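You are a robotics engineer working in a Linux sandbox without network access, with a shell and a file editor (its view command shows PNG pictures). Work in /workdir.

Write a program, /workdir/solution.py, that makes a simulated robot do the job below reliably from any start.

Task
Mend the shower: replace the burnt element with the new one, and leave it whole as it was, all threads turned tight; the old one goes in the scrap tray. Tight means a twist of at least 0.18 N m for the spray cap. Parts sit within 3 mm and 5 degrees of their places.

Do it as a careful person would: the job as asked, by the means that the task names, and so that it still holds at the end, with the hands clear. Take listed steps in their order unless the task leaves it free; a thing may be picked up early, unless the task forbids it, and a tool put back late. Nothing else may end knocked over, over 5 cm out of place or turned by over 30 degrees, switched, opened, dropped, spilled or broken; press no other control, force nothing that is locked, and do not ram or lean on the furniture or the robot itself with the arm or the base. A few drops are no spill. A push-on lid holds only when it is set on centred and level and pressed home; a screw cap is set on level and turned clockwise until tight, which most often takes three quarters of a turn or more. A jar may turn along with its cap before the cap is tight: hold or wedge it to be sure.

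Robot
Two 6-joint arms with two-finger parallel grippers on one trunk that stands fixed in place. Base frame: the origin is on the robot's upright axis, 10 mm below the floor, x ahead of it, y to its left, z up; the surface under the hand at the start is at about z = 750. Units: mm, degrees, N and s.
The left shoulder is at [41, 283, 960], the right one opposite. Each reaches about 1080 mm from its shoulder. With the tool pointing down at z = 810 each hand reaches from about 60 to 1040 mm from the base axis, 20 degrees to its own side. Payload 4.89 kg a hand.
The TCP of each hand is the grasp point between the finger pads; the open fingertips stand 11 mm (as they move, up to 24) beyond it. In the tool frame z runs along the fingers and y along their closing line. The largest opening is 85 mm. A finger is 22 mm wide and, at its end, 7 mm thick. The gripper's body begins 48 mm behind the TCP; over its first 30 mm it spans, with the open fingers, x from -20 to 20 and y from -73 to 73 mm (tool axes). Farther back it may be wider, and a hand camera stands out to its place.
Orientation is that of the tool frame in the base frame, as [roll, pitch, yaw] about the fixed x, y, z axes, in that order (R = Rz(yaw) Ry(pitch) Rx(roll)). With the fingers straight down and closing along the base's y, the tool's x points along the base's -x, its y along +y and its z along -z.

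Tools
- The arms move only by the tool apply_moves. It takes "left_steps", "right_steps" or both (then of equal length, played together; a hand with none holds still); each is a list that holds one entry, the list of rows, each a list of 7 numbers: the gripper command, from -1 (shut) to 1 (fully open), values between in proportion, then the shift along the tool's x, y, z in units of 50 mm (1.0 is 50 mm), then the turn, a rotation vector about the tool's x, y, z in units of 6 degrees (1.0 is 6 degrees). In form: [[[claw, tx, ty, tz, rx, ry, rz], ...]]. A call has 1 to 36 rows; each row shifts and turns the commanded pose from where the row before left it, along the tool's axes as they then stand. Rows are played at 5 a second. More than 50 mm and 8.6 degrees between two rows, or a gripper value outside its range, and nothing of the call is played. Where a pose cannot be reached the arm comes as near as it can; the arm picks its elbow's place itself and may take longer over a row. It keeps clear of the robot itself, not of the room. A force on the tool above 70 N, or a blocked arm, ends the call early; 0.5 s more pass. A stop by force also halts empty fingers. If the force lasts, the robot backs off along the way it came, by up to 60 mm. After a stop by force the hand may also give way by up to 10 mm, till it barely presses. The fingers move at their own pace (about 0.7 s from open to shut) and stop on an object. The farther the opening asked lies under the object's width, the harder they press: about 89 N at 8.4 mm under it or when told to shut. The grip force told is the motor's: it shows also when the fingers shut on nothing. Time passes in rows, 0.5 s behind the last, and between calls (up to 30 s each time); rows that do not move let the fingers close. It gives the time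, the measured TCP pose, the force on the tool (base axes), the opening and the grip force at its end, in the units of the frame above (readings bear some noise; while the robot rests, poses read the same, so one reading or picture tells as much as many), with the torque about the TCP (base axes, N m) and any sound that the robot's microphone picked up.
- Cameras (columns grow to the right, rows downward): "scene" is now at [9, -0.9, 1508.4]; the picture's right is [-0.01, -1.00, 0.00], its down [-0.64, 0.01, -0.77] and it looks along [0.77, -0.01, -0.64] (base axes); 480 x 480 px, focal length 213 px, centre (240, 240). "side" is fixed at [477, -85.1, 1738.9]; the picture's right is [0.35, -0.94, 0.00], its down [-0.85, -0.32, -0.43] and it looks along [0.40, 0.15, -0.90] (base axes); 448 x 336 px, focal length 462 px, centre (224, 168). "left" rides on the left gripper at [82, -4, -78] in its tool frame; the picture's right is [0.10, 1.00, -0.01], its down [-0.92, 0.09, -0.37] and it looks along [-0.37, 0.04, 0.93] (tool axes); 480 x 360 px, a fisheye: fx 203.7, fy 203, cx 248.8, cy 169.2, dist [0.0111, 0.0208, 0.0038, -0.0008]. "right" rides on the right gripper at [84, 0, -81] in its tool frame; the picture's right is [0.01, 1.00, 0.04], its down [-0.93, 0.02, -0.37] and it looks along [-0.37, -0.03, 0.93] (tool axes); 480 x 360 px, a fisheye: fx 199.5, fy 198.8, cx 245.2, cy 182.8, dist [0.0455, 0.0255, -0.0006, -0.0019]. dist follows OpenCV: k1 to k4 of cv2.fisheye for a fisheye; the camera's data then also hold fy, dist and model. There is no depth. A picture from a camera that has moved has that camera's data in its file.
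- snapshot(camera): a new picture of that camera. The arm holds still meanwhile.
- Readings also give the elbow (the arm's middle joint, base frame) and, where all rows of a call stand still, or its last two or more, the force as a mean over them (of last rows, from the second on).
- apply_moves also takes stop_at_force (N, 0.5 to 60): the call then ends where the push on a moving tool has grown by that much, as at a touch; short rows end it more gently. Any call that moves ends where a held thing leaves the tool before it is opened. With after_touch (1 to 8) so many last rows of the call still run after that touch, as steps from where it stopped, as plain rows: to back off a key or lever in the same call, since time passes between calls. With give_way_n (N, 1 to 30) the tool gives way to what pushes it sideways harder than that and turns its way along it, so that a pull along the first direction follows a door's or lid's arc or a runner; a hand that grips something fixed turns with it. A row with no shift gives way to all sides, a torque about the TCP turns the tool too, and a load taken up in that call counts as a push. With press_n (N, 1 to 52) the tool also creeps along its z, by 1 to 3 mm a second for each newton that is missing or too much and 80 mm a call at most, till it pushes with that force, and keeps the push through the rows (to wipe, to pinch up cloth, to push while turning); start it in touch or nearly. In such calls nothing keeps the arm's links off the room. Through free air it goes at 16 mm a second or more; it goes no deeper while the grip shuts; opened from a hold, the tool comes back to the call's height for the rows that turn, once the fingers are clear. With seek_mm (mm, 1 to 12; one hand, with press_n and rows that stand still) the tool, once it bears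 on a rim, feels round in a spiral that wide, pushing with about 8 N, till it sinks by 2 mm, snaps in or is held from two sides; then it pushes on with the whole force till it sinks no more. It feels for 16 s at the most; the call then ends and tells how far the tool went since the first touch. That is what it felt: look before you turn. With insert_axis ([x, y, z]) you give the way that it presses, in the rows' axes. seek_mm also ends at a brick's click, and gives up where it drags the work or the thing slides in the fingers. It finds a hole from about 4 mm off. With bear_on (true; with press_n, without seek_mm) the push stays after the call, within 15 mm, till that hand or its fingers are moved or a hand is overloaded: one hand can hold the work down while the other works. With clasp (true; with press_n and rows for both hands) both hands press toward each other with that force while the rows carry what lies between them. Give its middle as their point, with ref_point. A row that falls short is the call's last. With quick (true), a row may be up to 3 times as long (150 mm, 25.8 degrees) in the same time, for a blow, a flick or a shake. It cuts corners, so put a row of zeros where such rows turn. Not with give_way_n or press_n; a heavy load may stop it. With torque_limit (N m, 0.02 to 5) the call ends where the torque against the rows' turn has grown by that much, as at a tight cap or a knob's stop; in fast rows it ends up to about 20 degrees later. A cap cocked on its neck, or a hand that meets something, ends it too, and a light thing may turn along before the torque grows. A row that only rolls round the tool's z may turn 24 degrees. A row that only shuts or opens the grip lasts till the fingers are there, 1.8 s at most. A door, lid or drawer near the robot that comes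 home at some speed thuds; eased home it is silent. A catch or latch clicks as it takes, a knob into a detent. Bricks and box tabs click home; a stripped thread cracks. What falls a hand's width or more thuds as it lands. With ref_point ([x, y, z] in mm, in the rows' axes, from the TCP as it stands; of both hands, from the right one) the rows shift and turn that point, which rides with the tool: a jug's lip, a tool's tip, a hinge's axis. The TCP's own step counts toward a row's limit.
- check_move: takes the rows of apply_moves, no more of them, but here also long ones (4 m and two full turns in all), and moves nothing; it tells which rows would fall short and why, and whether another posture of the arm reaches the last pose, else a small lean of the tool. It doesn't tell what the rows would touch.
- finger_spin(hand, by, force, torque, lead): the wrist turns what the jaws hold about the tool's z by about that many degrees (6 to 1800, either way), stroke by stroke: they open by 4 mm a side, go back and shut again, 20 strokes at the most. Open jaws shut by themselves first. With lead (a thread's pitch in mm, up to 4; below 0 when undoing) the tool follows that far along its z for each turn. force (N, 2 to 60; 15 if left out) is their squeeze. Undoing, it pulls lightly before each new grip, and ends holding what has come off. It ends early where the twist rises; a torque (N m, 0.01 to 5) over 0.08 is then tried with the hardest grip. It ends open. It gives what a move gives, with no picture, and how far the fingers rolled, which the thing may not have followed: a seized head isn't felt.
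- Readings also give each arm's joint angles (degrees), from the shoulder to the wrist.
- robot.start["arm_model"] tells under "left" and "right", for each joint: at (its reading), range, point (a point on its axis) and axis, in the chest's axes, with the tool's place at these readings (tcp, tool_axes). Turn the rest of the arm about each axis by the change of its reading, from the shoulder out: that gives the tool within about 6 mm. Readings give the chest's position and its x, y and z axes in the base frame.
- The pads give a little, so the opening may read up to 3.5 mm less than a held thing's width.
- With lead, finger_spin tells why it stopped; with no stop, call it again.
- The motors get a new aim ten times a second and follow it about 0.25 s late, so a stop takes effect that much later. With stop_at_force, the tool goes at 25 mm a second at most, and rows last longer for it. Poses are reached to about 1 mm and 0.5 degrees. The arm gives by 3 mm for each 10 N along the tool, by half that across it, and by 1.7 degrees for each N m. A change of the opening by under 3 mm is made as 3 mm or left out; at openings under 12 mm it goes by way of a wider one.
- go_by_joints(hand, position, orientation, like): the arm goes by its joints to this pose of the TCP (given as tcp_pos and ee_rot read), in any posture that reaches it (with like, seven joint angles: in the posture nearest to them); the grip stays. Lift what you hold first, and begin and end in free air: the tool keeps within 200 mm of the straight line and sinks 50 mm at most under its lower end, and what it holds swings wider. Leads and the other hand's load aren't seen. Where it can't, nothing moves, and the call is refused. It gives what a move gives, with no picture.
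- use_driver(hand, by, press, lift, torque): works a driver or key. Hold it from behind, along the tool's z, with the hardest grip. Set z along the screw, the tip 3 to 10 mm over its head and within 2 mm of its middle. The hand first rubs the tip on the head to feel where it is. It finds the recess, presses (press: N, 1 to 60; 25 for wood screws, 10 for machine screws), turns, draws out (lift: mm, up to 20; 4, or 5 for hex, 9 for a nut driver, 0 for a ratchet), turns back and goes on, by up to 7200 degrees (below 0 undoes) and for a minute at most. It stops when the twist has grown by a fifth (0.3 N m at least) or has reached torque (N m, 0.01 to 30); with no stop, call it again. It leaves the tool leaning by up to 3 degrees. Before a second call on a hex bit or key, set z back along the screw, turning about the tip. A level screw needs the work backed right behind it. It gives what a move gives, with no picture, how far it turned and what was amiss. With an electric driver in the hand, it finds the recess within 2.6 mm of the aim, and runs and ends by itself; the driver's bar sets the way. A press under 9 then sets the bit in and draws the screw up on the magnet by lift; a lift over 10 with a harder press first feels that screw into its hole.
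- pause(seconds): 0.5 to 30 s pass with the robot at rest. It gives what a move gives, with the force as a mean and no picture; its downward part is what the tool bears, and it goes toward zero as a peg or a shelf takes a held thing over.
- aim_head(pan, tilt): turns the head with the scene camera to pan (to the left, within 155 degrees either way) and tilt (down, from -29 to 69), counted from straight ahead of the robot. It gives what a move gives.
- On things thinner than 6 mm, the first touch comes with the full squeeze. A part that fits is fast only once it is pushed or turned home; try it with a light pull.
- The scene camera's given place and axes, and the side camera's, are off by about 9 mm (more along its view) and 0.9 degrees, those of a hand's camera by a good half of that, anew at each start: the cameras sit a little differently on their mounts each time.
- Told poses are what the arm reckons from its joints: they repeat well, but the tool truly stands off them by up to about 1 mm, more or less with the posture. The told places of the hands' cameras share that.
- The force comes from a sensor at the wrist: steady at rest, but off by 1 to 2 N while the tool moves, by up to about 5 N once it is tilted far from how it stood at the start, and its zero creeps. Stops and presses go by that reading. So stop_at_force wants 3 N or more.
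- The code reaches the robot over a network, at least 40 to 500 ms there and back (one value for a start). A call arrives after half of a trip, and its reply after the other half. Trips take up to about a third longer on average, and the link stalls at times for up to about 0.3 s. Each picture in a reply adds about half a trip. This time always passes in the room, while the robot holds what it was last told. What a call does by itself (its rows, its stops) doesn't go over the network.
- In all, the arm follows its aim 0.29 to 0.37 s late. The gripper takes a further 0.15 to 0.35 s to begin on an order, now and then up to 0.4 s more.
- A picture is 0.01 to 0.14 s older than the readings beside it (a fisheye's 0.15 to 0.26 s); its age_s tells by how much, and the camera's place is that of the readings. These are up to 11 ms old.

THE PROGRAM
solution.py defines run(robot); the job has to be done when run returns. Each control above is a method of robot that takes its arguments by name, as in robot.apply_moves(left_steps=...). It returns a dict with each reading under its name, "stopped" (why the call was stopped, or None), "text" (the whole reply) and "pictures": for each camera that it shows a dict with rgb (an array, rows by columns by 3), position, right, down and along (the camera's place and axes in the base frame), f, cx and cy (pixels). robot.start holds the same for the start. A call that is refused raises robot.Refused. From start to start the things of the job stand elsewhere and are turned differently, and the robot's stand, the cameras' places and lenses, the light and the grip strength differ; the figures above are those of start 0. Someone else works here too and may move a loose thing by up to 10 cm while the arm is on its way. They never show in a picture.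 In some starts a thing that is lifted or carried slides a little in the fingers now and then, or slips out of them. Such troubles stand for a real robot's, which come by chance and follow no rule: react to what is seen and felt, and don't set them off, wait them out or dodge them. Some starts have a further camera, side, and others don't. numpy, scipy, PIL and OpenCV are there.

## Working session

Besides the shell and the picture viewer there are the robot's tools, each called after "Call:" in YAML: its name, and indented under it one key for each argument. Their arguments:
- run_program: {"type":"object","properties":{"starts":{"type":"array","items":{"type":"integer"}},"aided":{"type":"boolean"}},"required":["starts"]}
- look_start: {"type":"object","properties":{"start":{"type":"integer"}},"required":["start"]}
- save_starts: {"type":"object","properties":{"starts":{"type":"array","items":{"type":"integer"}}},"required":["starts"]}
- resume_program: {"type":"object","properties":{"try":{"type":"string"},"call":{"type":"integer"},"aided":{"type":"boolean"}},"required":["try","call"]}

Start 0 reads:
time_s: 0.0
left_tcp_pos: [514.9, 221.3, 1114.4]
left_ee_rot: [180.0, 0.0, -180.0]
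left_contact_force: [0.0, 0.0, 0.0]
left_torque: [0.0, 0.0, 0.0]
left_gripper_width: 85.1
left_grasp_force: 0.0
left_joint angles: [7.9, -1.8, 0.0, 95.9, 94.1, 90.0, 7.9]
left_elbow: [46.0, 414.9, 1385.0]
right_tcp_pos: [535.8, -164.2, 1159.9]
right_ee_rot: [-180.0, 0.0, -180.0]
right_contact_force: [0.0, 0.0, 0.0]
right_torque: [0.0, 0.0, 0.0]
right_gripper_width: 85.1
right_grasp_force: 0.1
right_joint angles: [13.9, 4.3, 0.0, 83.0, 87.3, 90.0, 13.9]
right_elbow: [89.0, -406.1, 1383.9]
chest position: [-0.1, 0.0, 960.0]
chest axes: [[1.0, 0.0, 0.0], [0.0, 1.0, 0.0], [0.0, 0.0, 1.0]]
head pan, tilt: [-0.5, 39.8]
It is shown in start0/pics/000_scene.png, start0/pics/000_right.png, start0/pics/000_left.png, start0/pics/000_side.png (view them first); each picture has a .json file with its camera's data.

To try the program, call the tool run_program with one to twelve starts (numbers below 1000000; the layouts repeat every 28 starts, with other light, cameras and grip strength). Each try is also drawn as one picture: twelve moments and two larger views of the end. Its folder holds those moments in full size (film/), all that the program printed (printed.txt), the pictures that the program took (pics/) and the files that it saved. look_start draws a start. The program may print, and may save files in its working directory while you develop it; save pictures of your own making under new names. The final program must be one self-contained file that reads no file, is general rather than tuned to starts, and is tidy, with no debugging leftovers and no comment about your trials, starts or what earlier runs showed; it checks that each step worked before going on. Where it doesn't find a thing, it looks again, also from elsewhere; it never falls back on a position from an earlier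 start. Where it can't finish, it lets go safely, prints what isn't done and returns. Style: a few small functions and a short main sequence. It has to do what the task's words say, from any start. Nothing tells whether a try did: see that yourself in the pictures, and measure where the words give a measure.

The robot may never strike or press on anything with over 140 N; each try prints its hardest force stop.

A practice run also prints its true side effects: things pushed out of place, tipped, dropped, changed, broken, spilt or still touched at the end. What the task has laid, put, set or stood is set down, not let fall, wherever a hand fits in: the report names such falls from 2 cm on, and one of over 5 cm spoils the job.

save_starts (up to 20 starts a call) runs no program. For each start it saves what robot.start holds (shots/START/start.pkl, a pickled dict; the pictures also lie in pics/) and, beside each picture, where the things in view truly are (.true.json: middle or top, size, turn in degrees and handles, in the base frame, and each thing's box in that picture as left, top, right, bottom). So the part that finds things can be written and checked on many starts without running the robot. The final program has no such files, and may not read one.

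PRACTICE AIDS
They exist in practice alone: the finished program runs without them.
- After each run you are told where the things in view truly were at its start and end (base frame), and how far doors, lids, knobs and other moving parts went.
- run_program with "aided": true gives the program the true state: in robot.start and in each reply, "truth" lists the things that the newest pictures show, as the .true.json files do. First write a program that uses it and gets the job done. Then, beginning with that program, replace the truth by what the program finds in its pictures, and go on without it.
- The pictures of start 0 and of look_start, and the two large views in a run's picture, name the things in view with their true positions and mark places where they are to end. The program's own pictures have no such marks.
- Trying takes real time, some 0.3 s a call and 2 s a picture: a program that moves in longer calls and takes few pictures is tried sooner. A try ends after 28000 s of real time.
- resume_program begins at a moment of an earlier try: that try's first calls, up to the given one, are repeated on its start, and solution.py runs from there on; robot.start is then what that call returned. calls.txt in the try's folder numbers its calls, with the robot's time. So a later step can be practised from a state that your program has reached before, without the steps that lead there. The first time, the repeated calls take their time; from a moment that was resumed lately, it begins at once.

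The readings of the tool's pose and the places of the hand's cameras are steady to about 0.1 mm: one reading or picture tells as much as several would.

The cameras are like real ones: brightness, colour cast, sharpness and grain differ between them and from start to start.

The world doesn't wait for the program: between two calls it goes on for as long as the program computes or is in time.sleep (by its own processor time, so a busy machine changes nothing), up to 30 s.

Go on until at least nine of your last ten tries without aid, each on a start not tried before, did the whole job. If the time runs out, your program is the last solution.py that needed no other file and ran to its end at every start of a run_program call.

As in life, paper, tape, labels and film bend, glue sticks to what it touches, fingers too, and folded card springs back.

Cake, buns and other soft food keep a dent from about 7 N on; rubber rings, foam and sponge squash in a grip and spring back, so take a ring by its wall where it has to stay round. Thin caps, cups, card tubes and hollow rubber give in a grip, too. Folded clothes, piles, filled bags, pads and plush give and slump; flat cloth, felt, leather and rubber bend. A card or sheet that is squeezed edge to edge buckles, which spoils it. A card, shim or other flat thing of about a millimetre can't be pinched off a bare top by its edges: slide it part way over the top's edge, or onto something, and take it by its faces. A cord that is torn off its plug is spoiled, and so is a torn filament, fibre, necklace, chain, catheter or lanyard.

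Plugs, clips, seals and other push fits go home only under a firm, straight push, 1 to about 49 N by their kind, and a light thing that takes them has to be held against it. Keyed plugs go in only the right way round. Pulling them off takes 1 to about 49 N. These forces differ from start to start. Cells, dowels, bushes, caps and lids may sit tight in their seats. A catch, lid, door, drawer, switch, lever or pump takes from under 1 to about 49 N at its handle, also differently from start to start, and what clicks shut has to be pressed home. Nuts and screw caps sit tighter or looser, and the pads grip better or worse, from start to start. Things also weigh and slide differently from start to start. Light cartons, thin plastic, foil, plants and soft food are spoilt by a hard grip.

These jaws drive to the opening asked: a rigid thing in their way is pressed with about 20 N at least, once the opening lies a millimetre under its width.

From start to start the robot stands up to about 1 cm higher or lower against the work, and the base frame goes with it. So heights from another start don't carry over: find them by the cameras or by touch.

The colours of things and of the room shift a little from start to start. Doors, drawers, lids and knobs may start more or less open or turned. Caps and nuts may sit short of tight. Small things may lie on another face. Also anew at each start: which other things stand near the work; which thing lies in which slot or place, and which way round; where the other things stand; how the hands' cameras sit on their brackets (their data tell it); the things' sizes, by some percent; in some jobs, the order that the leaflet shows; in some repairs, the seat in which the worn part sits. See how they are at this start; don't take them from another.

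```bash
cd /workdir; ls -laR . | head -50; cat start0/pics/*.json; nproc; python3 -c "import cv2, scipy, numpy; print(cv2.__version__, scipy.__version__, numpy.__version__)"; pip list 2>/dev/null
```

```text
.:
total 16
drwxr-xr-x  4 agent agent 4096 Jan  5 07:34 .
drwxr-xr-x 22 root  root  4096 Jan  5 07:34 ..
drwxr-xr-x  2 agent agent 4096 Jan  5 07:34 pics
drwxr-xr-x  3 agent agent 4096 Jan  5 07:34 start0

./pics:
total 8
drwxr-xr-x 2 agent agent 4096 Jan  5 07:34 .
drwxr-xr-x 4 agent agent 4096 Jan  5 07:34 ..

./start0:
total 12
drwxr-xr-x 3 agent agent 4096 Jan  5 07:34 .
drwxr-xr-x 4 agent agent 4096 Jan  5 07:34 ..
drwxr-xr-x 2 agent agent 4096 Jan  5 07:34 pics

./start0/pics:
total 1044
drwxr-xr-x 2 agent agent   4096 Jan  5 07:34 .
drwxr-xr-x 3 agent agent   4096 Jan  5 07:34 ..
-rw-r--r-- 1 agent agent    269 Jan  1  1970 000_left.json
-rw-r--r-- 1 agent agent 212848 Jan  1  1970 000_left.png
-rw-r--r-- 1 agent agent    275 Jan  1  1970 000_right.json
-rw-r--r-- 1 agent agent 267206 Jan  1  1970 000_right.png
-rw-r--r-- 1 agent agent    190 Jan  1  1970 000_scene.json
-rw-r--r-- 1 agent agent 309885 Jan  1  1970 000_scene.png
-rw-r--r-- 1 agent agent    196 Jan  1  1970 000_side.json
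-rw-r--r-- 1 agent agent 246310 Jan  1  1970 000_side.png
{"position": [432.3, 216.9, 1191.8], "right": [-0.0981, 0.9951, 0.0054], "down": [0.924, 0.089, 0.372], "along": [0.3697, 0.0414, -0.9282], "f": 203.7, "cx": 248.8, "cy": 169.2, "fy": 203.0, "dist": [0.0111, 0.0208, 0.0038, -0.0008], "model": "fisheye", "age_s": 0.193}{"position": [451.3, -163.0, 1239.9], "right": [-0.0117, 0.9993, -0.0353], "down": [0.9295, 0.0239, 0.368], "along": [0.3685, -0.0285, -0.9292], "f": 199.5, "cx": 245.2, "cy": 182.8, "fy": 198.8, "dist": [0.0455, 0.0255, -0.0006, -0.0019], "model": "fisheye", "age_s": 0.172}{"position": [9.0, -0.9, 1508.4], "right": [-0.0094, -1.0, 0.0], "down": [-0.6401, 0.006, -0.7682], "along": [0.7682, -0.0072, -0.6402], "f": 212.9, "cx": 240.0, "cy": 240.0, "age_s": 0.025}{"position": [477.0, -85.1, 1738.9], "right": [0.3507, -0.9365, 0.0], "down": [-0.8454, -0.3166, -0.4301], "along": [0.4028, 0.1508, -0.9028], "f": 461.6, "cx": 224.0, "cy": 168.0, "age_s": 0.024}2
4.12.0 1.16.1 2.3.5
```

View /workdir/start0/pics/000_scene.png

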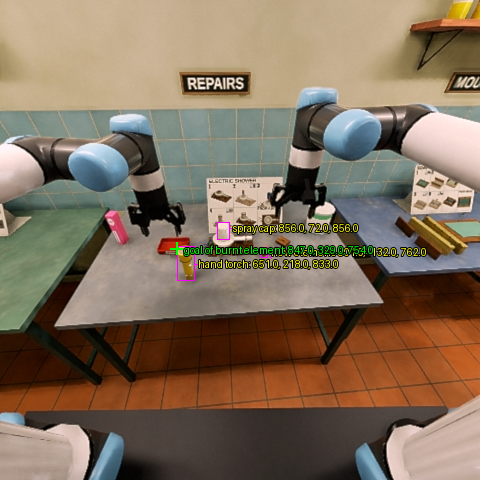

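View /workdir/start0/pics/000_right.png

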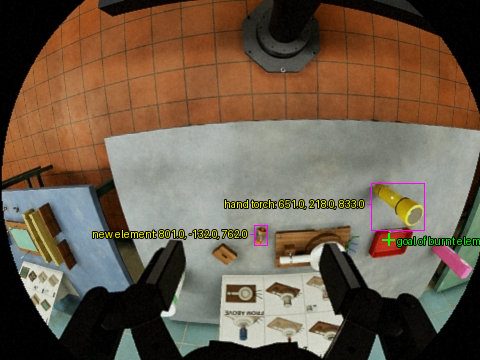

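View /workdir/start0/pics/000_left.png

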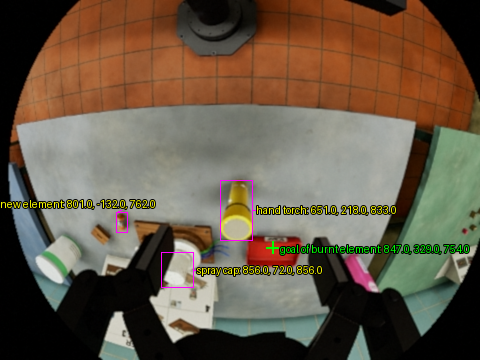

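View /workdir/start0/pics/000_side.png

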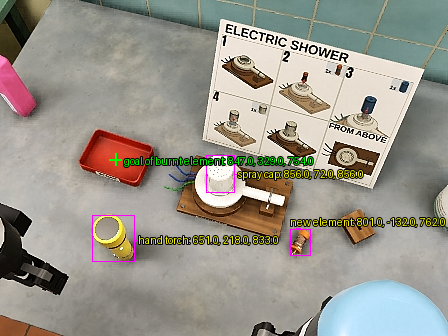

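Call:
save_starts:
  starts: [0,1,2,3,4,5,6,7,8,9,10,11,12,13,14,15,16,17,18,19]

```text
shots/0: start.pkl, pics/000_scene.true.json, pics/000_right.true.json, pics/000_left.true.json, pics/000_side.true.json
shots/1: start.pkl, pics/000_scene.true.json, pics/000_right.true.json, pics/000_left.true.json, pics/000_side.true.json
shots/2: start.pkl, pics/000_scene.true.json, pics/000_right.true.json, pics/000_left.true.json, pics/000_side.true.json
shots/3: start.pkl, pics/000_scene.true.json, pics/000_right.true.json, pics/000_left.true.json, pics/000_side.true.json
shots/4: start.pkl, pics/000_scene.true.json, pics/000_right.true.json, pics/000_left.true.json, pics/000_side.true.json
shots/5: start.pkl, pics/000_scene.true.json, pics/000_right.true.json, pics/000_left.true.json, pics/000_side.true.json
shots/6: start.pkl, pics/000_scene.true.json, pics/000_right.true.json, pics/000_left.true.json, pics/000_side.true.json
shots/7: start.pkl, pics/000_scene.true.json, pics/000_right.true.json, pics/000_left.true.json, pics/000_side.true.json
shots/8: start.pkl, pics/000_scene.true.json, pics/000_right.true.json, pics/000_left.true.json, pics/000_side.true.json
shots/9: start.pkl, pics/000_scene.true.json, pics/000_right.true.json, pics/000_left.true.json, pics/000_side.true.json
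shots/10: start.pkl, pics/000_scene.true.json, pics/000_right.true.json, pics/000_left.true.json, pics/000_side.true.json
shots/11: start.pkl, pics/000_scene.true.json, pics/000_right.true.json, pics/000_left.true.json, pics/000_side.true.json
shots/12: start.pkl, pics/000_scene.true.json, pics/000_right.true.json, pics/000_left.true.json, pics/000_side.true.json
shots/13: start.pkl, pics/000_scene.true.json, pics/000_right.true.json, pics/000_left.true.json, pics/000_side.true.json
shots/14: start.pkl, pics/000_scene.true.json, pics/000_right.true.json, pics/000_left.true.json, pics/000_side.true.json
shots/15: start.pkl, pics/000_scene.true.json, pics/000_right.true.json, pics/000_left.true.json, pics/000_side.true.json
shots/16: start.pkl, pics/000_scene.true.json, pics/000_right.true.json, pics/000_left.true.json, pics/000_side.true.json
shots/17: start.pkl, pics/000_scene.true.json, pics/000_right.true.json, pics/000_left.true.json, pics/000_side.true.json
shots/18: start.pkl, pics/000_scene.true.json, pics/000_right.true.json, pics/000_left.true.json, pics/000_side.true.json
shots/19: start.pkl, pics/000_scene.true.json, pics/000_right.true.json, pics/000_left.true.json, pics/000_side.true.json
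```

```bash
cd /workdir; ls -R shots | head -40; cat shots/0/*.true.json shots/0/pics/*.true.json
```

```text
shots:
0
1
10
11
12
13
14
15
16
17
18
19
2
3
4
5
6
7
8
9

shots/0:
pics
start.pkl

shots/0/pics:
000_left.json
000_left.png
000_left.true.json
000_right.json
000_right.png
000_right.true.json
000_scene.json
000_scene.png
000_scene.true.json
000_side.json
000_side.png
000_side.true.json

{"time_s": 0.0, "things": [{"name": "new element", "centre": [801.0, -132.0, 762.0], "size": [27.0, 27.0, 59.0], "yaw": -89.0, "tilt": 92, "foot_top_z": [746.0, 779.0], "box": [116, 212, 127, 232]}, {"name": "spray cap", "centre": [856.0, 72.0, 856.0], "size": [57.0, 57.0, 64.0], "yaw": -61.0, "tilt": 0, "foot_top_z": [824.0, 888.0], "box": [161, 252, 193, 287]}, {"name": "scrap", "top": [847.0, 329.0, 754.0], "size": [144.0, 96.0], "yaw": -89.0}, {"name": "hand torch", "centre": [651.0, 218.0, 833.0], "size": [56.0, 56.0, 167.0], "yaw": -32.0, "tilt": 0, "foot_top_z": [750.0, 917.0], "box": [220, 180, 252, 240]}, {"name": "citric acid beaker", "centre": [666.0, -12.0, 795.0], "size": [68.0, 66.0, 90.0], "yaw": -134.0, "tilt": 0, "foot_top_z": [750.0, 840.0], "box": [123, 173, 163, 215]}]}{"time_s": 0.0, "things": [{"name": "new element", "centre": [801.0, -132.0, 762.0], "size": [27.0, 27.0, 59.0], "yaw": -89.0, "tilt": 92, "foot_top_z": [746.0, 779.0], "box": [254, 225, 267, 245]}, {"name": "spray cap", "centre": [856.0, 72.0, 856.0], "size": [57.0, 57.0, 64.0], "yaw": -61.0, "tilt": 0, "foot_top_z": [824.0, 888.0]}, {"name": "scrap", "top": [847.0, 329.0, 754.0], "size": [144.0, 96.0], "yaw": -89.0}, {"name": "hand torch", "centre": [651.0, 218.0, 833.0], "size": [56.0, 56.0, 167.0], "yaw": -32.0, "tilt": 0, "foot_top_z": [750.0, 917.0], "box": [371, 183, 424, 230]}, {"name":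 "citric acid beaker", "centre": [666.0, -12.0, 795.0], "size": [68.0, 66.0, 90.0], "yaw": -134.0, "tilt": 0, "foot_top_z": [750.0, 840.0], "box": [295, 183, 330, 220]}]}{"time_s": 0.0, "things": [{"name": "new element", "centre": [801.0, -132.0, 762.0], "size": [27.0, 27.0, 59.0], "yaw": -89.0, "tilt": 92, "foot_top_z": [746.0, 779.0], "box": [261, 247, 267, 257]}, {"name": "spray cap", "centre": [856.0, 72.0, 856.0], "size": [57.0, 57.0, 64.0], "yaw": -61.0, "tilt": 0, "foot_top_z": [824.0, 888.0], "box": [217, 222, 229, 239]}, {"name": "scrap", "top": [847.0, 329.0, 754.0], "size": [144.0, 96.0], "yaw": -89.0}, {"name": "hand torch", "centre": [651.0, 218.0, 833.0], "size": [56.0, 56.0, 167.0], "yaw": -32.0, "tilt": 0, "foot_top_z": [750.0, 917.0], "box": [177, 246, 194, 280]}, {"name": "citric acid beaker", "centre": [666.0, -12.0, 795.0], "size": [68.0, 66.0, 90.0], "yaw": -134.0, "tilt": 0, "foot_top_z": [750.0, 840.0], "box": [233, 255, 249, 279]}]}{"time_s": 0.0, "things": [{"name": "new element", "centre": [801.0, -132.0, 762.0], "size": [27.0, 27.0, 59.0], "yaw": -89.0, "tilt": 92, "foot_top_z": [746.0, 779.0], "box": [290, 229, 310, 255]}, {"name": "spray cap", "centre": [856.0, 72.0, 856.0], "size": [57.0, 57.0, 64.0], "yaw": -61.0, "tilt": 0, "foot_top_z": [824.0, 888.0], "box": [206, 155, 234, 192]}, {"name": "scrap", "top": [847.0, 329.0, 754.0], "size": [144.0, 96.0], "yaw": -89.0}, {"name": "hand torch", "centre": [651.0, 218.0, 833.0], "size": [56.0, 56.0, 167.0], "yaw": -32.0, "tilt": 0, "foot_top_z": [750.0, 917.0], "box": [92, 215, 134, 261]}, {"name": "citric acid beaker", "centre": [666.0, -12.0, 795.0], "size": [68.0, 66.0, 90.0], "yaw": -134.0, "tilt": 0, "foot_top_z": [750.0, 840.0], "box": [208, 257, 243, 297]}]}cat: 'shots/0/*.true.json': No such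 file or directory
```

Call:
save_starts:
  starts: [20,21,22,23,24,25,26,27]

```text
shots/20: start.pkl, pics/000_scene.true.json, pics/000_right.true.json, pics/000_left.true.json, pics/000_side.true.json
shots/21: start.pkl, pics/000_scene.true.json, pics/000_right.true.json, pics/000_left.true.json, pics/000_side.true.json
shots/22: start.pkl, pics/000_scene.true.json, pics/000_right.true.json, pics/000_left.true.json, pics/000_side.true.json
shots/23: start.pkl, pics/000_scene.true.json, pics/000_right.true.json, pics/000_left.true.json, pics/000_side.true.json
shots/24: start.pkl, pics/000_scene.true.json, pics/000_right.true.json, pics/000_left.true.json, pics/000_side.true.json
shots/25: start.pkl, pics/000_scene.true.json, pics/000_right.true.json, pics/000_left.true.json, pics/000_side.true.json
shots/26: start.pkl, pics/000_scene.true.json, pics/000_right.true.json, pics/000_left.true.json, pics/000_side.true.json
shots/27: start.pkl, pics/000_scene.true.json, pics/000_right.true.json, pics/000_left.true.json, pics/000_side.true.json
```

```bash
cd /workdir; mkdir -p tools v; cat > tools/ls.py <<'E'
import json,glob,pickle,sys
for s in range(28):
    th={}
    fs=sorted(glob.glob(f'shots/{s}/pics/*.true.json'))
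    for f in fs:
        for t in json.load(open(f))['things']:
            th[t['name']]=t
    print('==',s,len(fs))
    for n,t in th.items():
        print('  ',n,{k:v for k,v in t.items() if k not in('name','box')})
E
python3 tools/ls.py; python3 -c "
import pickle
d=pickle.load(open('shots/0/start.pkl','rb'))
for k,v in d.items():
    if k!='pictures': print(k,v)
print({k:list(v) for k,v in d['pictures'].items()})
"
```

```text
== 0 4
   new element {'centre': [801.0, -132.0, 762.0], 'size': [27.0, 27.0, 59.0], 'yaw': -89.0, 'tilt': 92, 'foot_top_z': [746.0, 779.0]}
   spray cap {'centre': [856.0, 72.0, 856.0], 'size': [57.0, 57.0, 64.0], 'yaw': -61.0, 'tilt': 0, 'foot_top_z': [824.0, 888.0]}
   scrap {'top': [847.0, 329.0, 754.0], 'size': [144.0, 96.0], 'yaw': -89.0}
   hand torch {'centre': [651.0, 218.0, 833.0], 'size': [56.0, 56.0, 167.0], 'yaw': -32.0, 'tilt': 0, 'foot_top_z': [750.0, 917.0]}
   citric acid beaker {'centre': [666.0, -12.0, 795.0], 'size': [68.0, 66.0, 90.0], 'yaw': -134.0, 'tilt': 0, 'foot_top_z': [750.0, 840.0]}
== 1 4
   new element {'centre': [921.0, -384.0, 749.0], 'size': [25.0, 25.0, 54.0], 'yaw': -9.0, 'tilt': 92, 'foot_top_z': [734.0, 764.0]}
   spray cap {'centre': [850.0, -167.0, 837.0], 'size': [52.0, 52.0, 59.0], 'yaw': 74.0, 'tilt': 0, 'foot_top_z': [807.0, 866.0]}
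   scrap {'top': [909.0, 98.0, 741.0], 'size': [145.0, 103.0], 'yaw': -99.0}
   wooden block {'centre': [768.0, -427.0, 747.0], 'size': [57.0, 48.0, 19.0], 'yaw': -48.0, 'tilt': 0, 'foot_top_z': [737.0, 756.0]}
== 2 4
   new element {'centre': [760.0, -206.0, 749.0], 'size': [28.0, 28.0, 60.0], 'yaw': -154.0, 'tilt': 92, 'foot_top_z': [732.0, 765.0]}
   spray cap {'centre': [851.0, -123.0, 846.0], 'size': [58.0, 58.0, 66.0], 'yaw': 25.0, 'tilt': 0, 'foot_top_z': [813.0, 879.0]}
   scrap {'top': [802.0, 158.0, 740.0], 'size': [149.0, 102.0], 'yaw': -88.0}
   hand torch {'centre': [635.0, 132.0, 819.0], 'size': [56.0, 56.0, 167.0], 'yaw': -167.0, 'tilt': 0, 'foot_top_z': [735.0, 902.0]}
   glued pipe {'centre': [637.0, -50.0, 790.0], 'size': [33.0, 33.0, 110.0], 'yaw': 29.0, 'tilt': 0, 'foot_top_z': [735.0, 845.0]}
== 3 4
   new element {'centre': [780.0, -316.0, 759.0], 'size': [26.0, 26.0, 57.0], 'yaw': 86.0, 'tilt': 92, 'foot_top_z': [745.0, 773.0]}
   spray cap {'centre': [852.0, 10.0, 851.0], 'size': [55.0, 55.0, 63.0], 'yaw': -96.0, 'tilt': 0, 'foot_top_z': [820.0, 882.0]}
   scrap {'top': [870.0, 285.0, 751.0], 'size': [145.0, 106.0], 'yaw': -106.0}
   hair cream tub {'centre': [647.0, 473.0, 822.0], 'size': [134.0, 134.0, 151.0], 'yaw': 177.0, 'tilt': 0, 'foot_top_z': [747.0, 898.0]}
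== 4 4
   new element {'centre': [814.0, -220.0, 744.0], 'size': [24.0, 24.0, 53.0], 'yaw': -162.0, 'tilt': 92, 'foot_top_z': [729.0, 759.0]}
   spray cap {'centre': [851.0, 36.0, 829.0], 'size': [51.0, 51.0, 57.0], 'yaw': -87.0, 'tilt': 0, 'foot_top_z': [800.0, 857.0]}
   scrap {'top': [813.0, 313.0, 737.0], 'size': [147.0, 97.0], 'yaw': -89.0}
   hand soap bottle {'centre': [665.0, -311.0, 860.0], 'size': [78.0, 78.0, 255.0], 'yaw': -98.0, 'tilt': 0, 'foot_top_z': [733.0, 988.0]}
   hand torch {'centre': [646.0, 129.0, 816.0], 'size': [56.0, 56.0, 167.0], 'yaw': 102.0, 'tilt': 0, 'foot_top_z': [733.0, 900.0]}
   scrap tray {'centre': [813.0, 313.0, 748.0], 'size': [153.0, 102.0, 30.0], 'yaw': -89.0, 'tilt': 0, 'foot_top_z': [733.0, 763.0]}
   hair cream tub {'centre': [681.0, -99.0, 808.0], 'size': [134.0, 134.0, 151.0], 'yaw': 177.0, 'tilt': 0, 'foot_top_z': [733.0, 884.0]}
== 5 4
   new element {'centre': [885.0, -274.0, 742.0], 'size': [24.0, 24.0, 53.0], 'yaw': -108.0, 'tilt': 92, 'foot_top_z': [728.0, 757.0]}
   spray cap {'centre': [816.0, 52.0, 827.0], 'size': [51.0, 51.0, 57.0], 'yaw': 1.0, 'tilt': 0, 'foot_top_z': [798.0, 856.0]}
   scrap {'top': [802.0, 333.0, 735.0], 'size': [155.0, 110.0], 'yaw': -99.0}
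   glued pipe {'centre': [775.0, -263.0, 786.0], 'size': [33.0, 33.0, 110.0], 'yaw': -86.0, 'tilt': 0, 'foot_top_z': [731.0, 841.0]}
   citric acid beaker {'centre': [688.0, -71.0, 776.0], 'size': [68.0, 66.0, 90.0], 'yaw': 43.0, 'tilt': 0, 'foot_top_z': [731.0, 821.0]}
   scrap tray {'centre': [802.0, 333.0, 745.0], 'size': [162.0, 117.0, 28.0], 'yaw': -99.0, 'tilt': 0, 'foot_top_z': [731.0, 759.0]}
== 6 4
   new element {'centre': [740.0, -205.0, 746.0], 'size': [25.0, 25.0, 55.0], 'yaw': 129.0, 'tilt': 92, 'foot_top_z': [730.0, 761.0]}
   spray cap {'centre': [849.0, -148.0, 834.0], 'size': [53.0, 53.0, 60.0], 'yaw': 45.0, 'tilt': 0, 'foot_top_z': [805.0, 864.0]}
   scrap {'top': [902.0, 110.0, 738.0], 'size': [135.0, 107.0], 'yaw': -94.0}
   wooden block {'centre': [814.0, -415.0, 743.0], 'size': [58.0, 48.0, 19.0], 'yaw': -71.0, 'tilt': 0, 'foot_top_z': [734.0, 753.0]}
== 7 4
   new element {'centre': [801.0, -202.0, 756.0], 'size': [24.0, 24.0, 54.0], 'yaw': -92.0, 'tilt': 92, 'foot_top_z': [742.0, 770.0]}
   spray cap {'centre': [857.0, -33.0, 844.0], 'size': [52.0, 52.0, 58.0], 'yaw': 117.0, 'tilt': 0, 'foot_top_z': [814.0, 873.0]}
   scrap {'top': [944.0, 210.0, 748.0], 'size': [151.0, 101.0], 'yaw': -103.0}
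   tallow tub {'centre': [691.0, 220.0, 840.0], 'size': [176.0, 176.0, 191.0], 'yaw': -13.0, 'tilt': 0, 'foot_top_z': [744.0, 935.0]}
   wooden block {'centre': [741.0, -244.0, 754.0], 'size': [57.0, 47.0, 19.0], 'yaw': -53.0, 'tilt': 0, 'foot_top_z': [744.0, 763.0]}
   scrap tray {'centre': [944.0, 210.0, 759.0], 'size': [157.0, 107.0, 28.0], 'yaw': -103.0, 'tilt': 0, 'foot_top_z': [744.0, 773.0]}
== 8 4
   new element {'centre': [792.0, 132.0, 752.0], 'size': [25.0, 25.0, 55.0], 'yaw': 0.0, 'tilt': 92, 'foot_top_z': [737.0, 768.0]}
   spray cap {'centre': [871.0, 206.0, 841.0], 'size': [53.0, 53.0, 60.0], 'yaw': 0.0, 'tilt': 0, 'foot_top_z': [811.0, 871.0]}
   scrap {'top': [793.0, 443.0, 744.0], 'size': [142.0, 96.0], 'yaw': -92.0}
   glued pipe {'centre': [635.0, 326.0, 796.0], 'size': [33.0, 33.0, 110.0], 'yaw': 80.0, 'tilt': 0, 'foot_top_z': [741.0, 851.0]}
   hand soap bottle {'centre': [643.0, 666.0, 868.0], 'size': [78.0, 78.0, 255.0], 'yaw': -137.0, 'tilt': 0, 'foot_top_z': [741.0, 996.0]}
   scrap tray {'centre': [793.0, 443.0, 755.0], 'size': [148.0, 102.0, 28.0], 'yaw': -92.0, 'tilt': 0, 'foot_top_z': [741.0, 768.0]}
== 9 4
   new element {'centre': [959.0, -334.0, 756.0], 'size': [25.0, 25.0, 56.0], 'yaw': 118.0, 'tilt': 92, 'foot_top_z': [742.0, 769.0]}
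   spray cap {'centre': [901.0, -140.0, 845.0], 'size': [54.0, 54.0, 61.0], 'yaw': -21.0, 'tilt': 0, 'foot_top_z': [815.0, 876.0]}
   scrap {'top': [931.0, 127.0, 748.0], 'size': [135.0, 106.0], 'yaw': -81.0}
   dish soap bottle {'centre': [741.0, -331.0, 841.0], 'size': [64.0, 64.0, 195.0], 'yaw': -113.0, 'tilt': 0, 'foot_top_z': [744.0, 939.0]}
   cotton pad pack {'centre': [696.0, 58.0, 836.0], 'size': [50.0, 40.0, 185.0], 'yaw': -37.0, 'tilt': 0, 'foot_top_z': [744.0, 929.0]}
   wooden block {'centre': [869.0, -448.0, 753.0], 'size': [59.0, 49.0, 20.0], 'yaw': -95.0, 'tilt': 0, 'foot_top_z': [744.0, 763.0]}
== 10 4
   new element {'centre': [695.0, -278.0, 749.0], 'size': [25.0, 25.0, 56.0], 'yaw': -5.0, 'tilt': 92, 'foot_top_z': [734.0, 764.0]}
   spray cap {'centre': [861.0, -110.0, 839.0], 'size': [54.0, 54.0, 61.0], 'yaw': 46.0, 'tilt': 0, 'foot_top_z': [809.0, 869.0]}
   scrap {'top': [904.0, 134.0, 741.0], 'size': [141.0, 110.0], 'yaw': -94.0}
   cotton pad pack {'centre': [663.0, 163.0, 829.0], 'size': [50.0, 40.0, 185.0], 'yaw': 153.0, 'tilt': 0, 'foot_top_z': [737.0, 922.0]}
   hand soap bottle {'centre': [697.0, 31.0, 864.0], 'size': [78.0, 78.0, 255.0], 'yaw': -168.0, 'tilt': 0, 'foot_top_z': [737.0, 992.0]}
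== 11 4
   new element {'centre': [818.0, -179.0, 743.0], 'size': [24.0, 24.0, 53.0], 'yaw': -117.0, 'tilt': 92, 'foot_top_z': [728.0, 757.0]}
   spray cap {'centre': [850.0, 71.0, 827.0], 'size': [51.0, 51.0, 58.0], 'yaw': -86.0, 'tilt': 0, 'foot_top_z': [798.0, 856.0]}
   scrap {'top': [838.0, 360.0, 735.0], 'size': [147.0, 103.0], 'yaw': -70.0}
   wooden block {'centre': [907.0, -214.0, 759.0], 'size': [56.0, 47.0, 19.0], 'yaw': 41.0, 'tilt': 90, 'foot_top_z': [731.0, 787.0]}
== 12 4
   new element {'centre': [956.0, -213.0, 751.0], 'size': [27.0, 27.0, 58.0], 'yaw': 51.0, 'tilt': 92, 'foot_top_z': [737.0, 765.0]}
   spray cap {'centre': [848.0, 21.0, 846.0], 'size': [56.0, 56.0, 63.0], 'yaw': 163.0, 'tilt': 0, 'foot_top_z': [814.0, 878.0]}
   scrap {'top': [794.0, 278.0, 742.0], 'size': [143.0, 107.0], 'yaw': -92.0}
== 13 4
   new element {'centre': [743.0, -160.0, 763.0], 'size': [27.0, 27.0, 59.0], 'yaw': -141.0, 'tilt': 92, 'foot_top_z': [745.0, 780.0]}
   spray cap {'centre': [828.0, 17.0, 859.0], 'size': [57.0, 57.0, 64.0], 'yaw': 132.0, 'tilt': 0, 'foot_top_z': [827.0, 891.0]}
   scrap {'top': [798.0, 311.0, 753.0], 'size': [145.0, 110.0], 'yaw': -92.0}
   scrap tray {'centre': [798.0, 311.0, 764.0], 'size': [151.0, 117.0, 28.0], 'yaw': -92.0, 'tilt': 0, 'foot_top_z': [750.0, 778.0]}
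   cotton pad pack {'centre': [663.0, 56.0, 842.0], 'size': [50.0, 40.0, 185.0], 'yaw': 108.0, 'tilt': 0, 'foot_top_z': [750.0, 935.0]}
== 14 4
   new element {'centre': [877.0, -139.0, 743.0], 'size': [24.0, 24.0, 53.0], 'yaw': -171.0, 'tilt': 92, 'foot_top_z': [730.0, 756.0]}
   spray cap {'centre': [906.0, 130.0, 828.0], 'size': [52.0, 52.0, 58.0], 'yaw': -82.0, 'tilt': 0, 'foot_top_z': [799.0, 857.0]}
   scrap {'top': [869.0, 420.0, 735.0], 'size': [147.0, 97.0], 'yaw': -81.0}
   cotton pad pack {'centre': [725.0, 238.0, 823.0], 'size': [50.0, 40.0, 185.0], 'yaw': 153.0, 'tilt': 0, 'foot_top_z': [731.0, 916.0]}
   scrap tray {'centre': [869.0, 420.0, 746.0], 'size': [153.0, 102.0, 30.0], 'yaw': -81.0, 'tilt': 0, 'foot_top_z': [731.0, 761.0]}
== 15 4
   new element {'centre': [759.0, -321.0, 757.0], 'size': [24.0, 24.0, 53.0], 'yaw': -125.0, 'tilt': 92, 'foot_top_z': [742.0, 772.0]}
   spray cap {'centre': [830.0, -20.0, 842.0], 'size': [51.0, 51.0, 58.0], 'yaw': -7.0, 'tilt': 0, 'foot_top_z': [814.0, 871.0]}
   scrap {'top': [869.0, 273.0, 749.0], 'size': [140.0, 98.0], 'yaw': -104.0}
   wooden block {'centre': [763.0, -242.0, 773.0], 'size': [56.0, 47.0, 19.0], 'yaw': 138.0, 'tilt': 90, 'foot_top_z': [745.0, 801.0]}
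== 16 4
   new element {'centre': [804.0, -2.0, 758.0], 'size': [27.0, 27.0, 60.0], 'yaw': -95.0, 'tilt': 92, 'foot_top_z': [742.0, 775.0]}
   spray cap {'centre': [856.0, 224.0, 855.0], 'size': [58.0, 58.0, 65.0], 'yaw': 27.0, 'tilt': 0, 'foot_top_z': [822.0, 887.0]}
   scrap {'top': [801.0, 475.0, 749.0], 'size': [140.0, 97.0], 'yaw': -89.0}
   hand soap bottle {'centre': [641.0, 154.0, 873.0], 'size': [78.0, 78.0, 255.0], 'yaw': -74.0, 'tilt': 0, 'foot_top_z': [745.0, 1000.0]}
   dish soap bottle {'centre': [591.0, 351.0, 843.0], 'size': [64.0, 64.0, 195.0], 'yaw': 177.0, 'tilt': 0, 'foot_top_z': [745.0, 940.0]}
== 17 4
   new element {'centre': [823.0, -494.0, 755.0], 'size': [28.0, 28.0, 61.0], 'yaw': 117.0, 'tilt': 92, 'foot_top_z': [738.0, 772.0]}
   spray cap {'centre': [824.0, -269.0, 853.0], 'size': [59.0, 59.0, 67.0], 'yaw': -29.0, 'tilt': 0, 'foot_top_z': [820.0, 886.0]}
   scrap {'top': [861.0, 8.0, 746.0], 'size': [148.0, 106.0], 'yaw': -88.0}
   hand torch {'centre': [668.0, -354.0, 825.0], 'size': [56.0, 56.0, 167.0], 'yaw': 10.0, 'tilt': 0, 'foot_top_z': [741.0, 908.0]}
   citric acid beaker {'centre': [651.0, -163.0, 787.0], 'size': [68.0, 66.0, 90.0], 'yaw': 46.0, 'tilt': 0, 'foot_top_z': [741.0, 832.0]}
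   wooden block {'centre': [721.0, -483.0, 752.0], 'size': [64.0, 54.0, 21.0], 'yaw': -124.0, 'tilt': 0, 'foot_top_z': [741.0, 763.0]}
== 18 4
   new element {'centre': [756.0, 57.0, 755.0], 'size': [25.0, 25.0, 55.0], 'yaw': 167.0, 'tilt': 92, 'foot_top_z': [739.0, 770.0]}
   spray cap {'centre': [830.0, 129.0, 843.0], 'size': [53.0, 53.0, 59.0], 'yaw': 83.0, 'tilt': 0, 'foot_top_z': [813.0, 873.0]}
   scrap {'top': [748.0, 408.0, 747.0], 'size': [152.0, 104.0], 'yaw': -75.0}
   glued pipe {'centre': [602.0, 279.0, 798.0], 'size': [33.0, 33.0, 110.0], 'yaw': -81.0, 'tilt': 0, 'foot_top_z': [743.0, 853.0]}
   scrap tray {'centre': [748.0, 408.0, 757.0], 'size': [159.0, 110.0, 29.0], 'yaw': -75.0, 'tilt': 0, 'foot_top_z': [743.0, 772.0]}
== 19 4
   new element {'centre': [740.0, -271.0, 745.0], 'size': [24.0, 24.0, 54.0], 'yaw': -91.0, 'tilt': 92, 'foot_top_z': [727.0, 764.0]}
   spray cap {'centre': [841.0, -122.0, 832.0], 'size': [52.0, 52.0, 58.0], 'yaw': 56.0, 'tilt': 0, 'foot_top_z': [803.0, 861.0]}
   scrap {'top': [870.0, 168.0, 738.0], 'size': [141.0, 104.0], 'yaw': -84.0}
   glued pipe {'centre': [633.0, 175.0, 789.0], 'size': [33.0, 33.0, 110.0], 'yaw': -43.0, 'tilt': 0, 'foot_top_z': [734.0, 844.0]}
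   wooden block {'centre': [840.0, -378.0, 757.0], 'size': [56.0, 47.0, 19.0], 'yaw': -88.0, 'tilt': 90, 'foot_top_z': [734.0, 781.0]}
== 20 4
   new element {'centre': [961.0, -310.0, 761.0], 'size': [27.0, 27.0, 59.0], 'yaw': 19.0, 'tilt': 92, 'foot_top_z': [743.0, 779.0]}
   spray cap {'centre': [883.0, -93.0, 856.0], 'size': [57.0, 57.0, 65.0], 'yaw': 18.0, 'tilt': 0, 'foot_top_z': [824.0, 889.0]}
   scrap {'top': [893.0, 170.0, 752.0], 'size': [134.0, 107.0], 'yaw': -106.0}
   glued pipe {'centre': [670.0, 206.0, 803.0], 'size': [33.0, 33.0, 110.0], 'yaw': 153.0, 'tilt': 0, 'foot_top_z': [748.0, 858.0]}
   hand soap bottle {'centre': [725.0, -44.0, 875.0], 'size': [78.0, 78.0, 255.0], 'yaw': -154.0, 'tilt': 0, 'foot_top_z': [748.0, 1003.0]}
== 21 4
   new element {'centre': [882.0, -395.0, 744.0], 'size': [25.0, 25.0, 55.0], 'yaw': 31.0, 'tilt': 92, 'foot_top_z': [728.0, 759.0]}
   spray cap {'centre': [885.0, -190.0, 831.0], 'size': [53.0, 53.0, 59.0], 'yaw': -99.0, 'tilt': 0, 'foot_top_z': [801.0, 861.0]}
   scrap {'top': [936.0, 72.0, 736.0], 'size': [154.0, 98.0], 'yaw': -114.0}
== 22 4
   new element {'centre': [733.0, -205.0, 757.0], 'size': [28.0, 28.0, 61.0], 'yaw': 162.0, 'tilt': 92, 'foot_top_z': [740.0, 773.0]}
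   spray cap {'centre': [832.0, -25.0, 853.0], 'size': [58.0, 58.0, 66.0], 'yaw': -91.0, 'tilt': 0, 'foot_top_z': [820.0, 886.0]}
   scrap {'top': [850.0, 220.0, 747.0], 'size': [149.0, 98.0], 'yaw': -78.0}
   spray bottle {'centre': [719.0, 432.0, 878.0], 'size': [111.0, 58.0, 270.0], 'yaw': -74.0, 'tilt': 0, 'foot_top_z': [743.0, 1013.0]}
   wooden block {'centre': [809.0, -258.0, 754.0], 'size': [64.0, 53.0, 21.0], 'yaw': -97.0, 'tilt': 0, 'foot_top_z': [743.0, 765.0]}
== 23 4
   new element {'centre': [781.0, -386.0, 760.0], 'size': [28.0, 28.0, 62.0], 'yaw': 99.0, 'tilt': 92, 'foot_top_z': [743.0, 777.0]}
   spray cap {'centre': [844.0, -55.0, 860.0], 'size': [59.0, 59.0, 67.0], 'yaw': 92.0, 'tilt': 0, 'foot_top_z': [827.0, 894.0]}
   scrap {'top': [858.0, 224.0, 751.0], 'size': [145.0, 96.0], 'yaw': -102.0}
   dish soap bottle {'centre': [652.0, 268.0, 845.0], 'size': [64.0, 64.0, 195.0], 'yaw': 26.0, 'tilt': 0, 'foot_top_z': [747.0, 942.0]}
   citric acid beaker {'centre': [692.0, 34.0, 792.0], 'size': [68.0, 66.0, 90.0], 'yaw': -67.0, 'tilt': 0, 'foot_top_z': [747.0, 837.0]}
   scrap tray {'centre': [858.0, 224.0, 762.0], 'size': [151.0, 102.0, 30.0], 'yaw': -102.0, 'tilt': 0, 'foot_top_z': [747.0, 778.0]}
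== 24 4
   new element {'centre': [787.0, -446.0, 762.0], 'size': [27.0, 27.0, 60.0], 'yaw': -165.0, 'tilt': 92, 'foot_top_z': [745.0, 778.0]}
   spray cap {'centre': [885.0, -263.0, 858.0], 'size': [58.0, 58.0, 66.0], 'yaw': -103.0, 'tilt': 0, 'foot_top_z': [825.0, 891.0]}
   scrap {'top': [937.0, 15.0, 752.0], 'size': [144.0, 99.0], 'yaw': -115.0}
   hand soap bottle {'centre': [634.0, -345.0, 876.0], 'size': [78.0, 78.0, 255.0], 'yaw': -86.0, 'tilt': 0, 'foot_top_z': [749.0, 1004.0]}
   cotton pad pack {'centre': [721.0, -205.0, 841.0], 'size': [50.0, 40.0, 185.0], 'yaw': 135.0, 'tilt': 0, 'foot_top_z': [749.0, 934.0]}
== 25 4
   new element {'centre': [764.0, -333.0, 743.0], 'size': [27.0, 27.0, 60.0], 'yaw': -85.0, 'tilt': 92, 'foot_top_z': [726.0, 760.0]}
   spray cap {'centre': [838.0, -166.0, 839.0], 'size': [58.0, 58.0, 65.0], 'yaw': -96.0, 'tilt': 0, 'foot_top_z': [806.0, 871.0]}
   scrap {'top': [852.0, 94.0, 734.0], 'size': [138.0, 106.0], 'yaw': -87.0}
   hair cream tub {'centre': [649.0, -496.0, 806.0], 'size': [134.0, 134.0, 151.0], 'yaw': -57.0, 'tilt': 0, 'foot_top_z': [730.0, 881.0]}
== 26 4
   new element {'centre': [792.0, -51.0, 756.0], 'size': [25.0, 25.0, 54.0], 'yaw': -58.0, 'tilt': 92, 'foot_top_z': [741.0, 771.0]}
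   spray cap {'centre': [839.0, 151.0, 843.0], 'size': [52.0, 52.0, 59.0], 'yaw': 13.0, 'tilt': 0, 'foot_top_z': [814.0, 873.0]}
   scrap {'top': [758.0, 397.0, 748.0], 'size': [146.0, 111.0], 'yaw': -68.0}
   dish soap bottle {'centre': [511.0, 404.0, 842.0], 'size': [64.0, 64.0, 195.0], 'yaw': -166.0, 'tilt': 0, 'foot_top_z': [744.0, 939.0]}
   glued pipe {'centre': [703.0, 153.0, 799.0], 'size': [33.0, 33.0, 110.0], 'yaw': -148.0, 'tilt': 0, 'foot_top_z': [744.0, 854.0]}
   hair cream tub {'centre': [720.0, 659.0, 820.0], 'size': [134.0, 134.0, 151.0], 'yaw': -94.0, 'tilt': 0, 'foot_top_z': [744.0, 895.0]}
   scrap tray {'centre': [758.0, 397.0, 758.0], 'size': [152.0, 118.0, 28.0], 'yaw': -68.0, 'tilt': 0, 'foot_top_z': [744.0, 773.0]}
== 27 4
   new element {'centre': [817.0, -356.0, 742.0], 'size': [24.0, 24.0, 53.0], 'yaw': 26.0, 'tilt': 92, 'foot_top_z': [729.0, 756.0]}
   spray cap {'centre': [827.0, -102.0, 829.0], 'size': [51.0, 51.0, 58.0], 'yaw': 147.0, 'tilt': 0, 'foot_top_z': [800.0, 858.0]}
   scrap {'top': [862.0, 185.0, 735.0], 'size': [146.0, 99.0], 'yaw': -76.0}
   spray bottle {'centre': [676.0, -4.0, 866.0], 'size': [111.0, 58.0, 270.0], 'yaw': -146.0, 'tilt': 0, 'foot_top_z': [731.0, 1001.0]}
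   dish soap bottle {'centre': [646.0, -198.0, 828.0], 'size': [64.0, 64.0, 195.0], 'yaw': 32.0, 'tilt': 0, 'foot_top_z': [731.0, 926.0]}
stopped None
text time_s: 0.0
left_tcp_pos: [514.9, 221.3, 1114.4]
left_ee_rot: [180.0, 0.0, -180.0]
left_contact_force: [0.0, 0.0, 0.0]
left_torque: [0.0, 0.0, 0.0]
left_gripper_width: 85.1
left_grasp_force: 0.0
left_joint angles: [7.9, -1.8, 0.0, 95.9, 94.1, 90.0, 7.9]
left_elbow: [46.0, 414.9, 1385.0]
right_tcp_pos: [535.8, -164.2, 1159.9]
right_ee_rot: [-180.0, 0.0, -180.0]
right_contact_force: [0.0, 0.0, 0.0]
right_torque: [0.0, 0.0, 0.0]
right_gripper_width: 85.1
right_grasp_force: 0.1
right_joint angles: [13.9, 4.3, 0.0, 83.0, 87.3, 90.0, 13.9]
right_elbow: [89.0, -406.1, 1383.9]
chest position: [-0.1, 0.0, 960.0]
chest axes: [[1.0, 0.0, 0.0], [0.0, 1.0, 0.0], [0.0, 0.0, 1.0]]
head pan, tilt: [-0.5, 39.8]
time_s 0.0
left_tcp_pos [514.9, 221.3, 1114.4]
left_ee_rot [180.0, 0.0, -180.0]
left_contact_force [0.0, 0.0, 0.0]
left_torque [0.0, 0.0, 0.0]
left_gripper_width 85.1
left_grasp_force 0.0
left_joint angles [7.9, -1.8, 0.0, 95.9, 94.1, 90.0, 7.9]
left_elbow [46.0, 414.9, 1385.0]
right_tcp_pos [535.8, -164.2, 1159.9]
right_ee_rot [-180.0, 0.0, -180.0]
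right_contact_force [0.0, 0.0, 0.0]
right_torque [0.0, 0.0, 0.0]
right_gripper_width 85.1
right_grasp_force 0.1
right_joint angles [13.9, 4.3, 0.0, 83.0, 87.3, 90.0, 13.9]
right_elbow [89.0, -406.1, 1383.9]
chest position [-0.1, 0.0, 960.0]
chest axes [[1.0, 0.0, 0.0], [0.0, 1.0, 0.0], [0.0, 0.0, 1.0]]
head pan, tilt [-0.5, 39.8]
arm_model {'left': {'at': [7.94, -1.76, 0.0, 95.88, 94.14, 90.0, 7.95], 'range': [[-170.0, 170.0], [-95.0, 112.0], [0.0, 0.0], [2.0, 164.0], [-66.0, 273.0], [-170.0, 170.0], [-175.0, 175.0]], 'point': [[60.0, 420.0, 0.0], [40.9, 283.3, 0.0], [40.9, 283.3, 0.0], [46.1, 414.9, 424.8], [433.4, 360.8, 396.6], [415.8, 235.1, 396.6], [514.9, 221.2, 296.6]], 'axis': [[0.0, 0.0, -1.0], [0.1382, 0.9904, 0.0], [0.0, 0.0, 0.0], [0.1382, 0.9904, 0.0], [-0.1382, -0.9904, 0.0], [0.9904, -0.1382, 0.0002], [-0.0002, 0.0001, 1.0]], 'slides': [False, False, False, False, False, False, False], 'tcp': [514.9, 221.2, 154.6], 'tool_axes': [[-1.0, -0.0001, -0.0002], [-0.0001, 1.0, -0.0001], [0.0002, -0.0001, -1.0]]}, 'right': {'at': [13.9, 4.32, 0.0, 83.02, 87.32, 90.01, 13.87], 'range': [[-170.0, 170.0], [-95.0, 112.0], [0.0, 0.0], [2.0, 164.0], [-66.0, 273.0], [-170.0, 170.0], [-175.0, 175.0]], 'point': [[60.0, -420.0, 0.0], [26.9, -286.0, 0.0], [26.9, -286.0, 0.0], [89.4, -405.5, 423.8], [469.5, -311.4, 442.0], [439.0, -188.2, 442.0], [536.1, -164.2, 341.9]], 'axis': [[0.0, 0.0, 1.0], [-0.2402, 0.9707, 0.0], [0.0, 0.0, 0.0], [-0.2402, 0.9707, 0.0], [0.2402, -0.9707, 0.0], [-0.9707, -0.2402, 0.0004], [-0.0003, -0.0002, -1.0]], 'slides': [False, False, False, False, False, False, False], 'tcp': [536.0, -164.2, 199.9], 'tool_axes': [[-1.0, -0.0005, 0.0003], [-0.0005, 1.0, -0.0002], [-0.0003, -0.0002, -1.0]]}}
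{'scene': ['position', 'right', 'down', 'along', 'f', 'cx', 'cy', 'age_s', 'rgb'], 'right': ['position', 'right', 'down', 'along', 'f', 'cx', 'cy', 'fy', 'dist', 'model', 'age_s', 'rgb'], 'left': ['position', 'right', 'down', 'along', 'f', 'cx', 'cy', 'fy', 'dist', 'model', 'age_s', 'rgb'], 'side': ['position', 'right', 'down', 'along', 'f', 'cx', 'cy', 'age_s', 'rgb']}
```

```bash
cd /workdir; cat > tools/mont.py <<'E'
import cv2,sys,numpy as np
def mont(files,out,cols=3,scale=1.0,crop=None,labels=None):
    ims=[]
    for i,f in enumerate(files):
        im=cv2.imread(f) if isinstance(f,str) else f
        if crop: im=im[crop[1]:crop[3],crop[0]:crop[2]]
        im=cv2.resize(im,None,fx=scale,fy=scale,interpolation=cv2.INTER_CUBIC)
        lab=labels[i] if labels else (f[-28:] if isinstance(f,str) else str(i))
        cv2.putText(im,str(lab),(3,14),0,0.45,(0,0,0),3);cv2.putText(im,str(lab),(3,14),0,0.45,(0,255,255),1)
        ims.append(im)
    h=max(i.shape[0] for i in ims);w=max(i.shape[1] for i in ims)
    rows=(len(ims)+cols-1)//cols
    M=np.zeros((rows*h,cols*w,3),np.uint8)
    for k,im in enumerate(ims):
        M[k//cols*h:k//cols*h+im.shape[0],k%cols*w:k%cols*w+im.shape[1]]=im
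    cv2.imwrite(out,M)
if __name__=='__main__':
    import argparse
    p=argparse.ArgumentParser();p.add_argument('out');p.add_argument('files',nargs='+');p.add_argument('-c',type=int,default=3);p.add_argument('-s',type=float,default=1);p.add_argument('-r',type=int,nargs=4)
    a=p.parse_args();mont(a.files,a.out,a.c,a.s,a.r)
E
python3 tools/mont.py v/a.png shots/0/pics/000_side.png -c 1 -s 4.5 -r 150 10 430 280
python3 tools/mont.py v/b.png shots/{1,2,3,4,5,6,7,8,9,10,11,12}/pics/000_side.png -c 4
```

```text
(no output)
```

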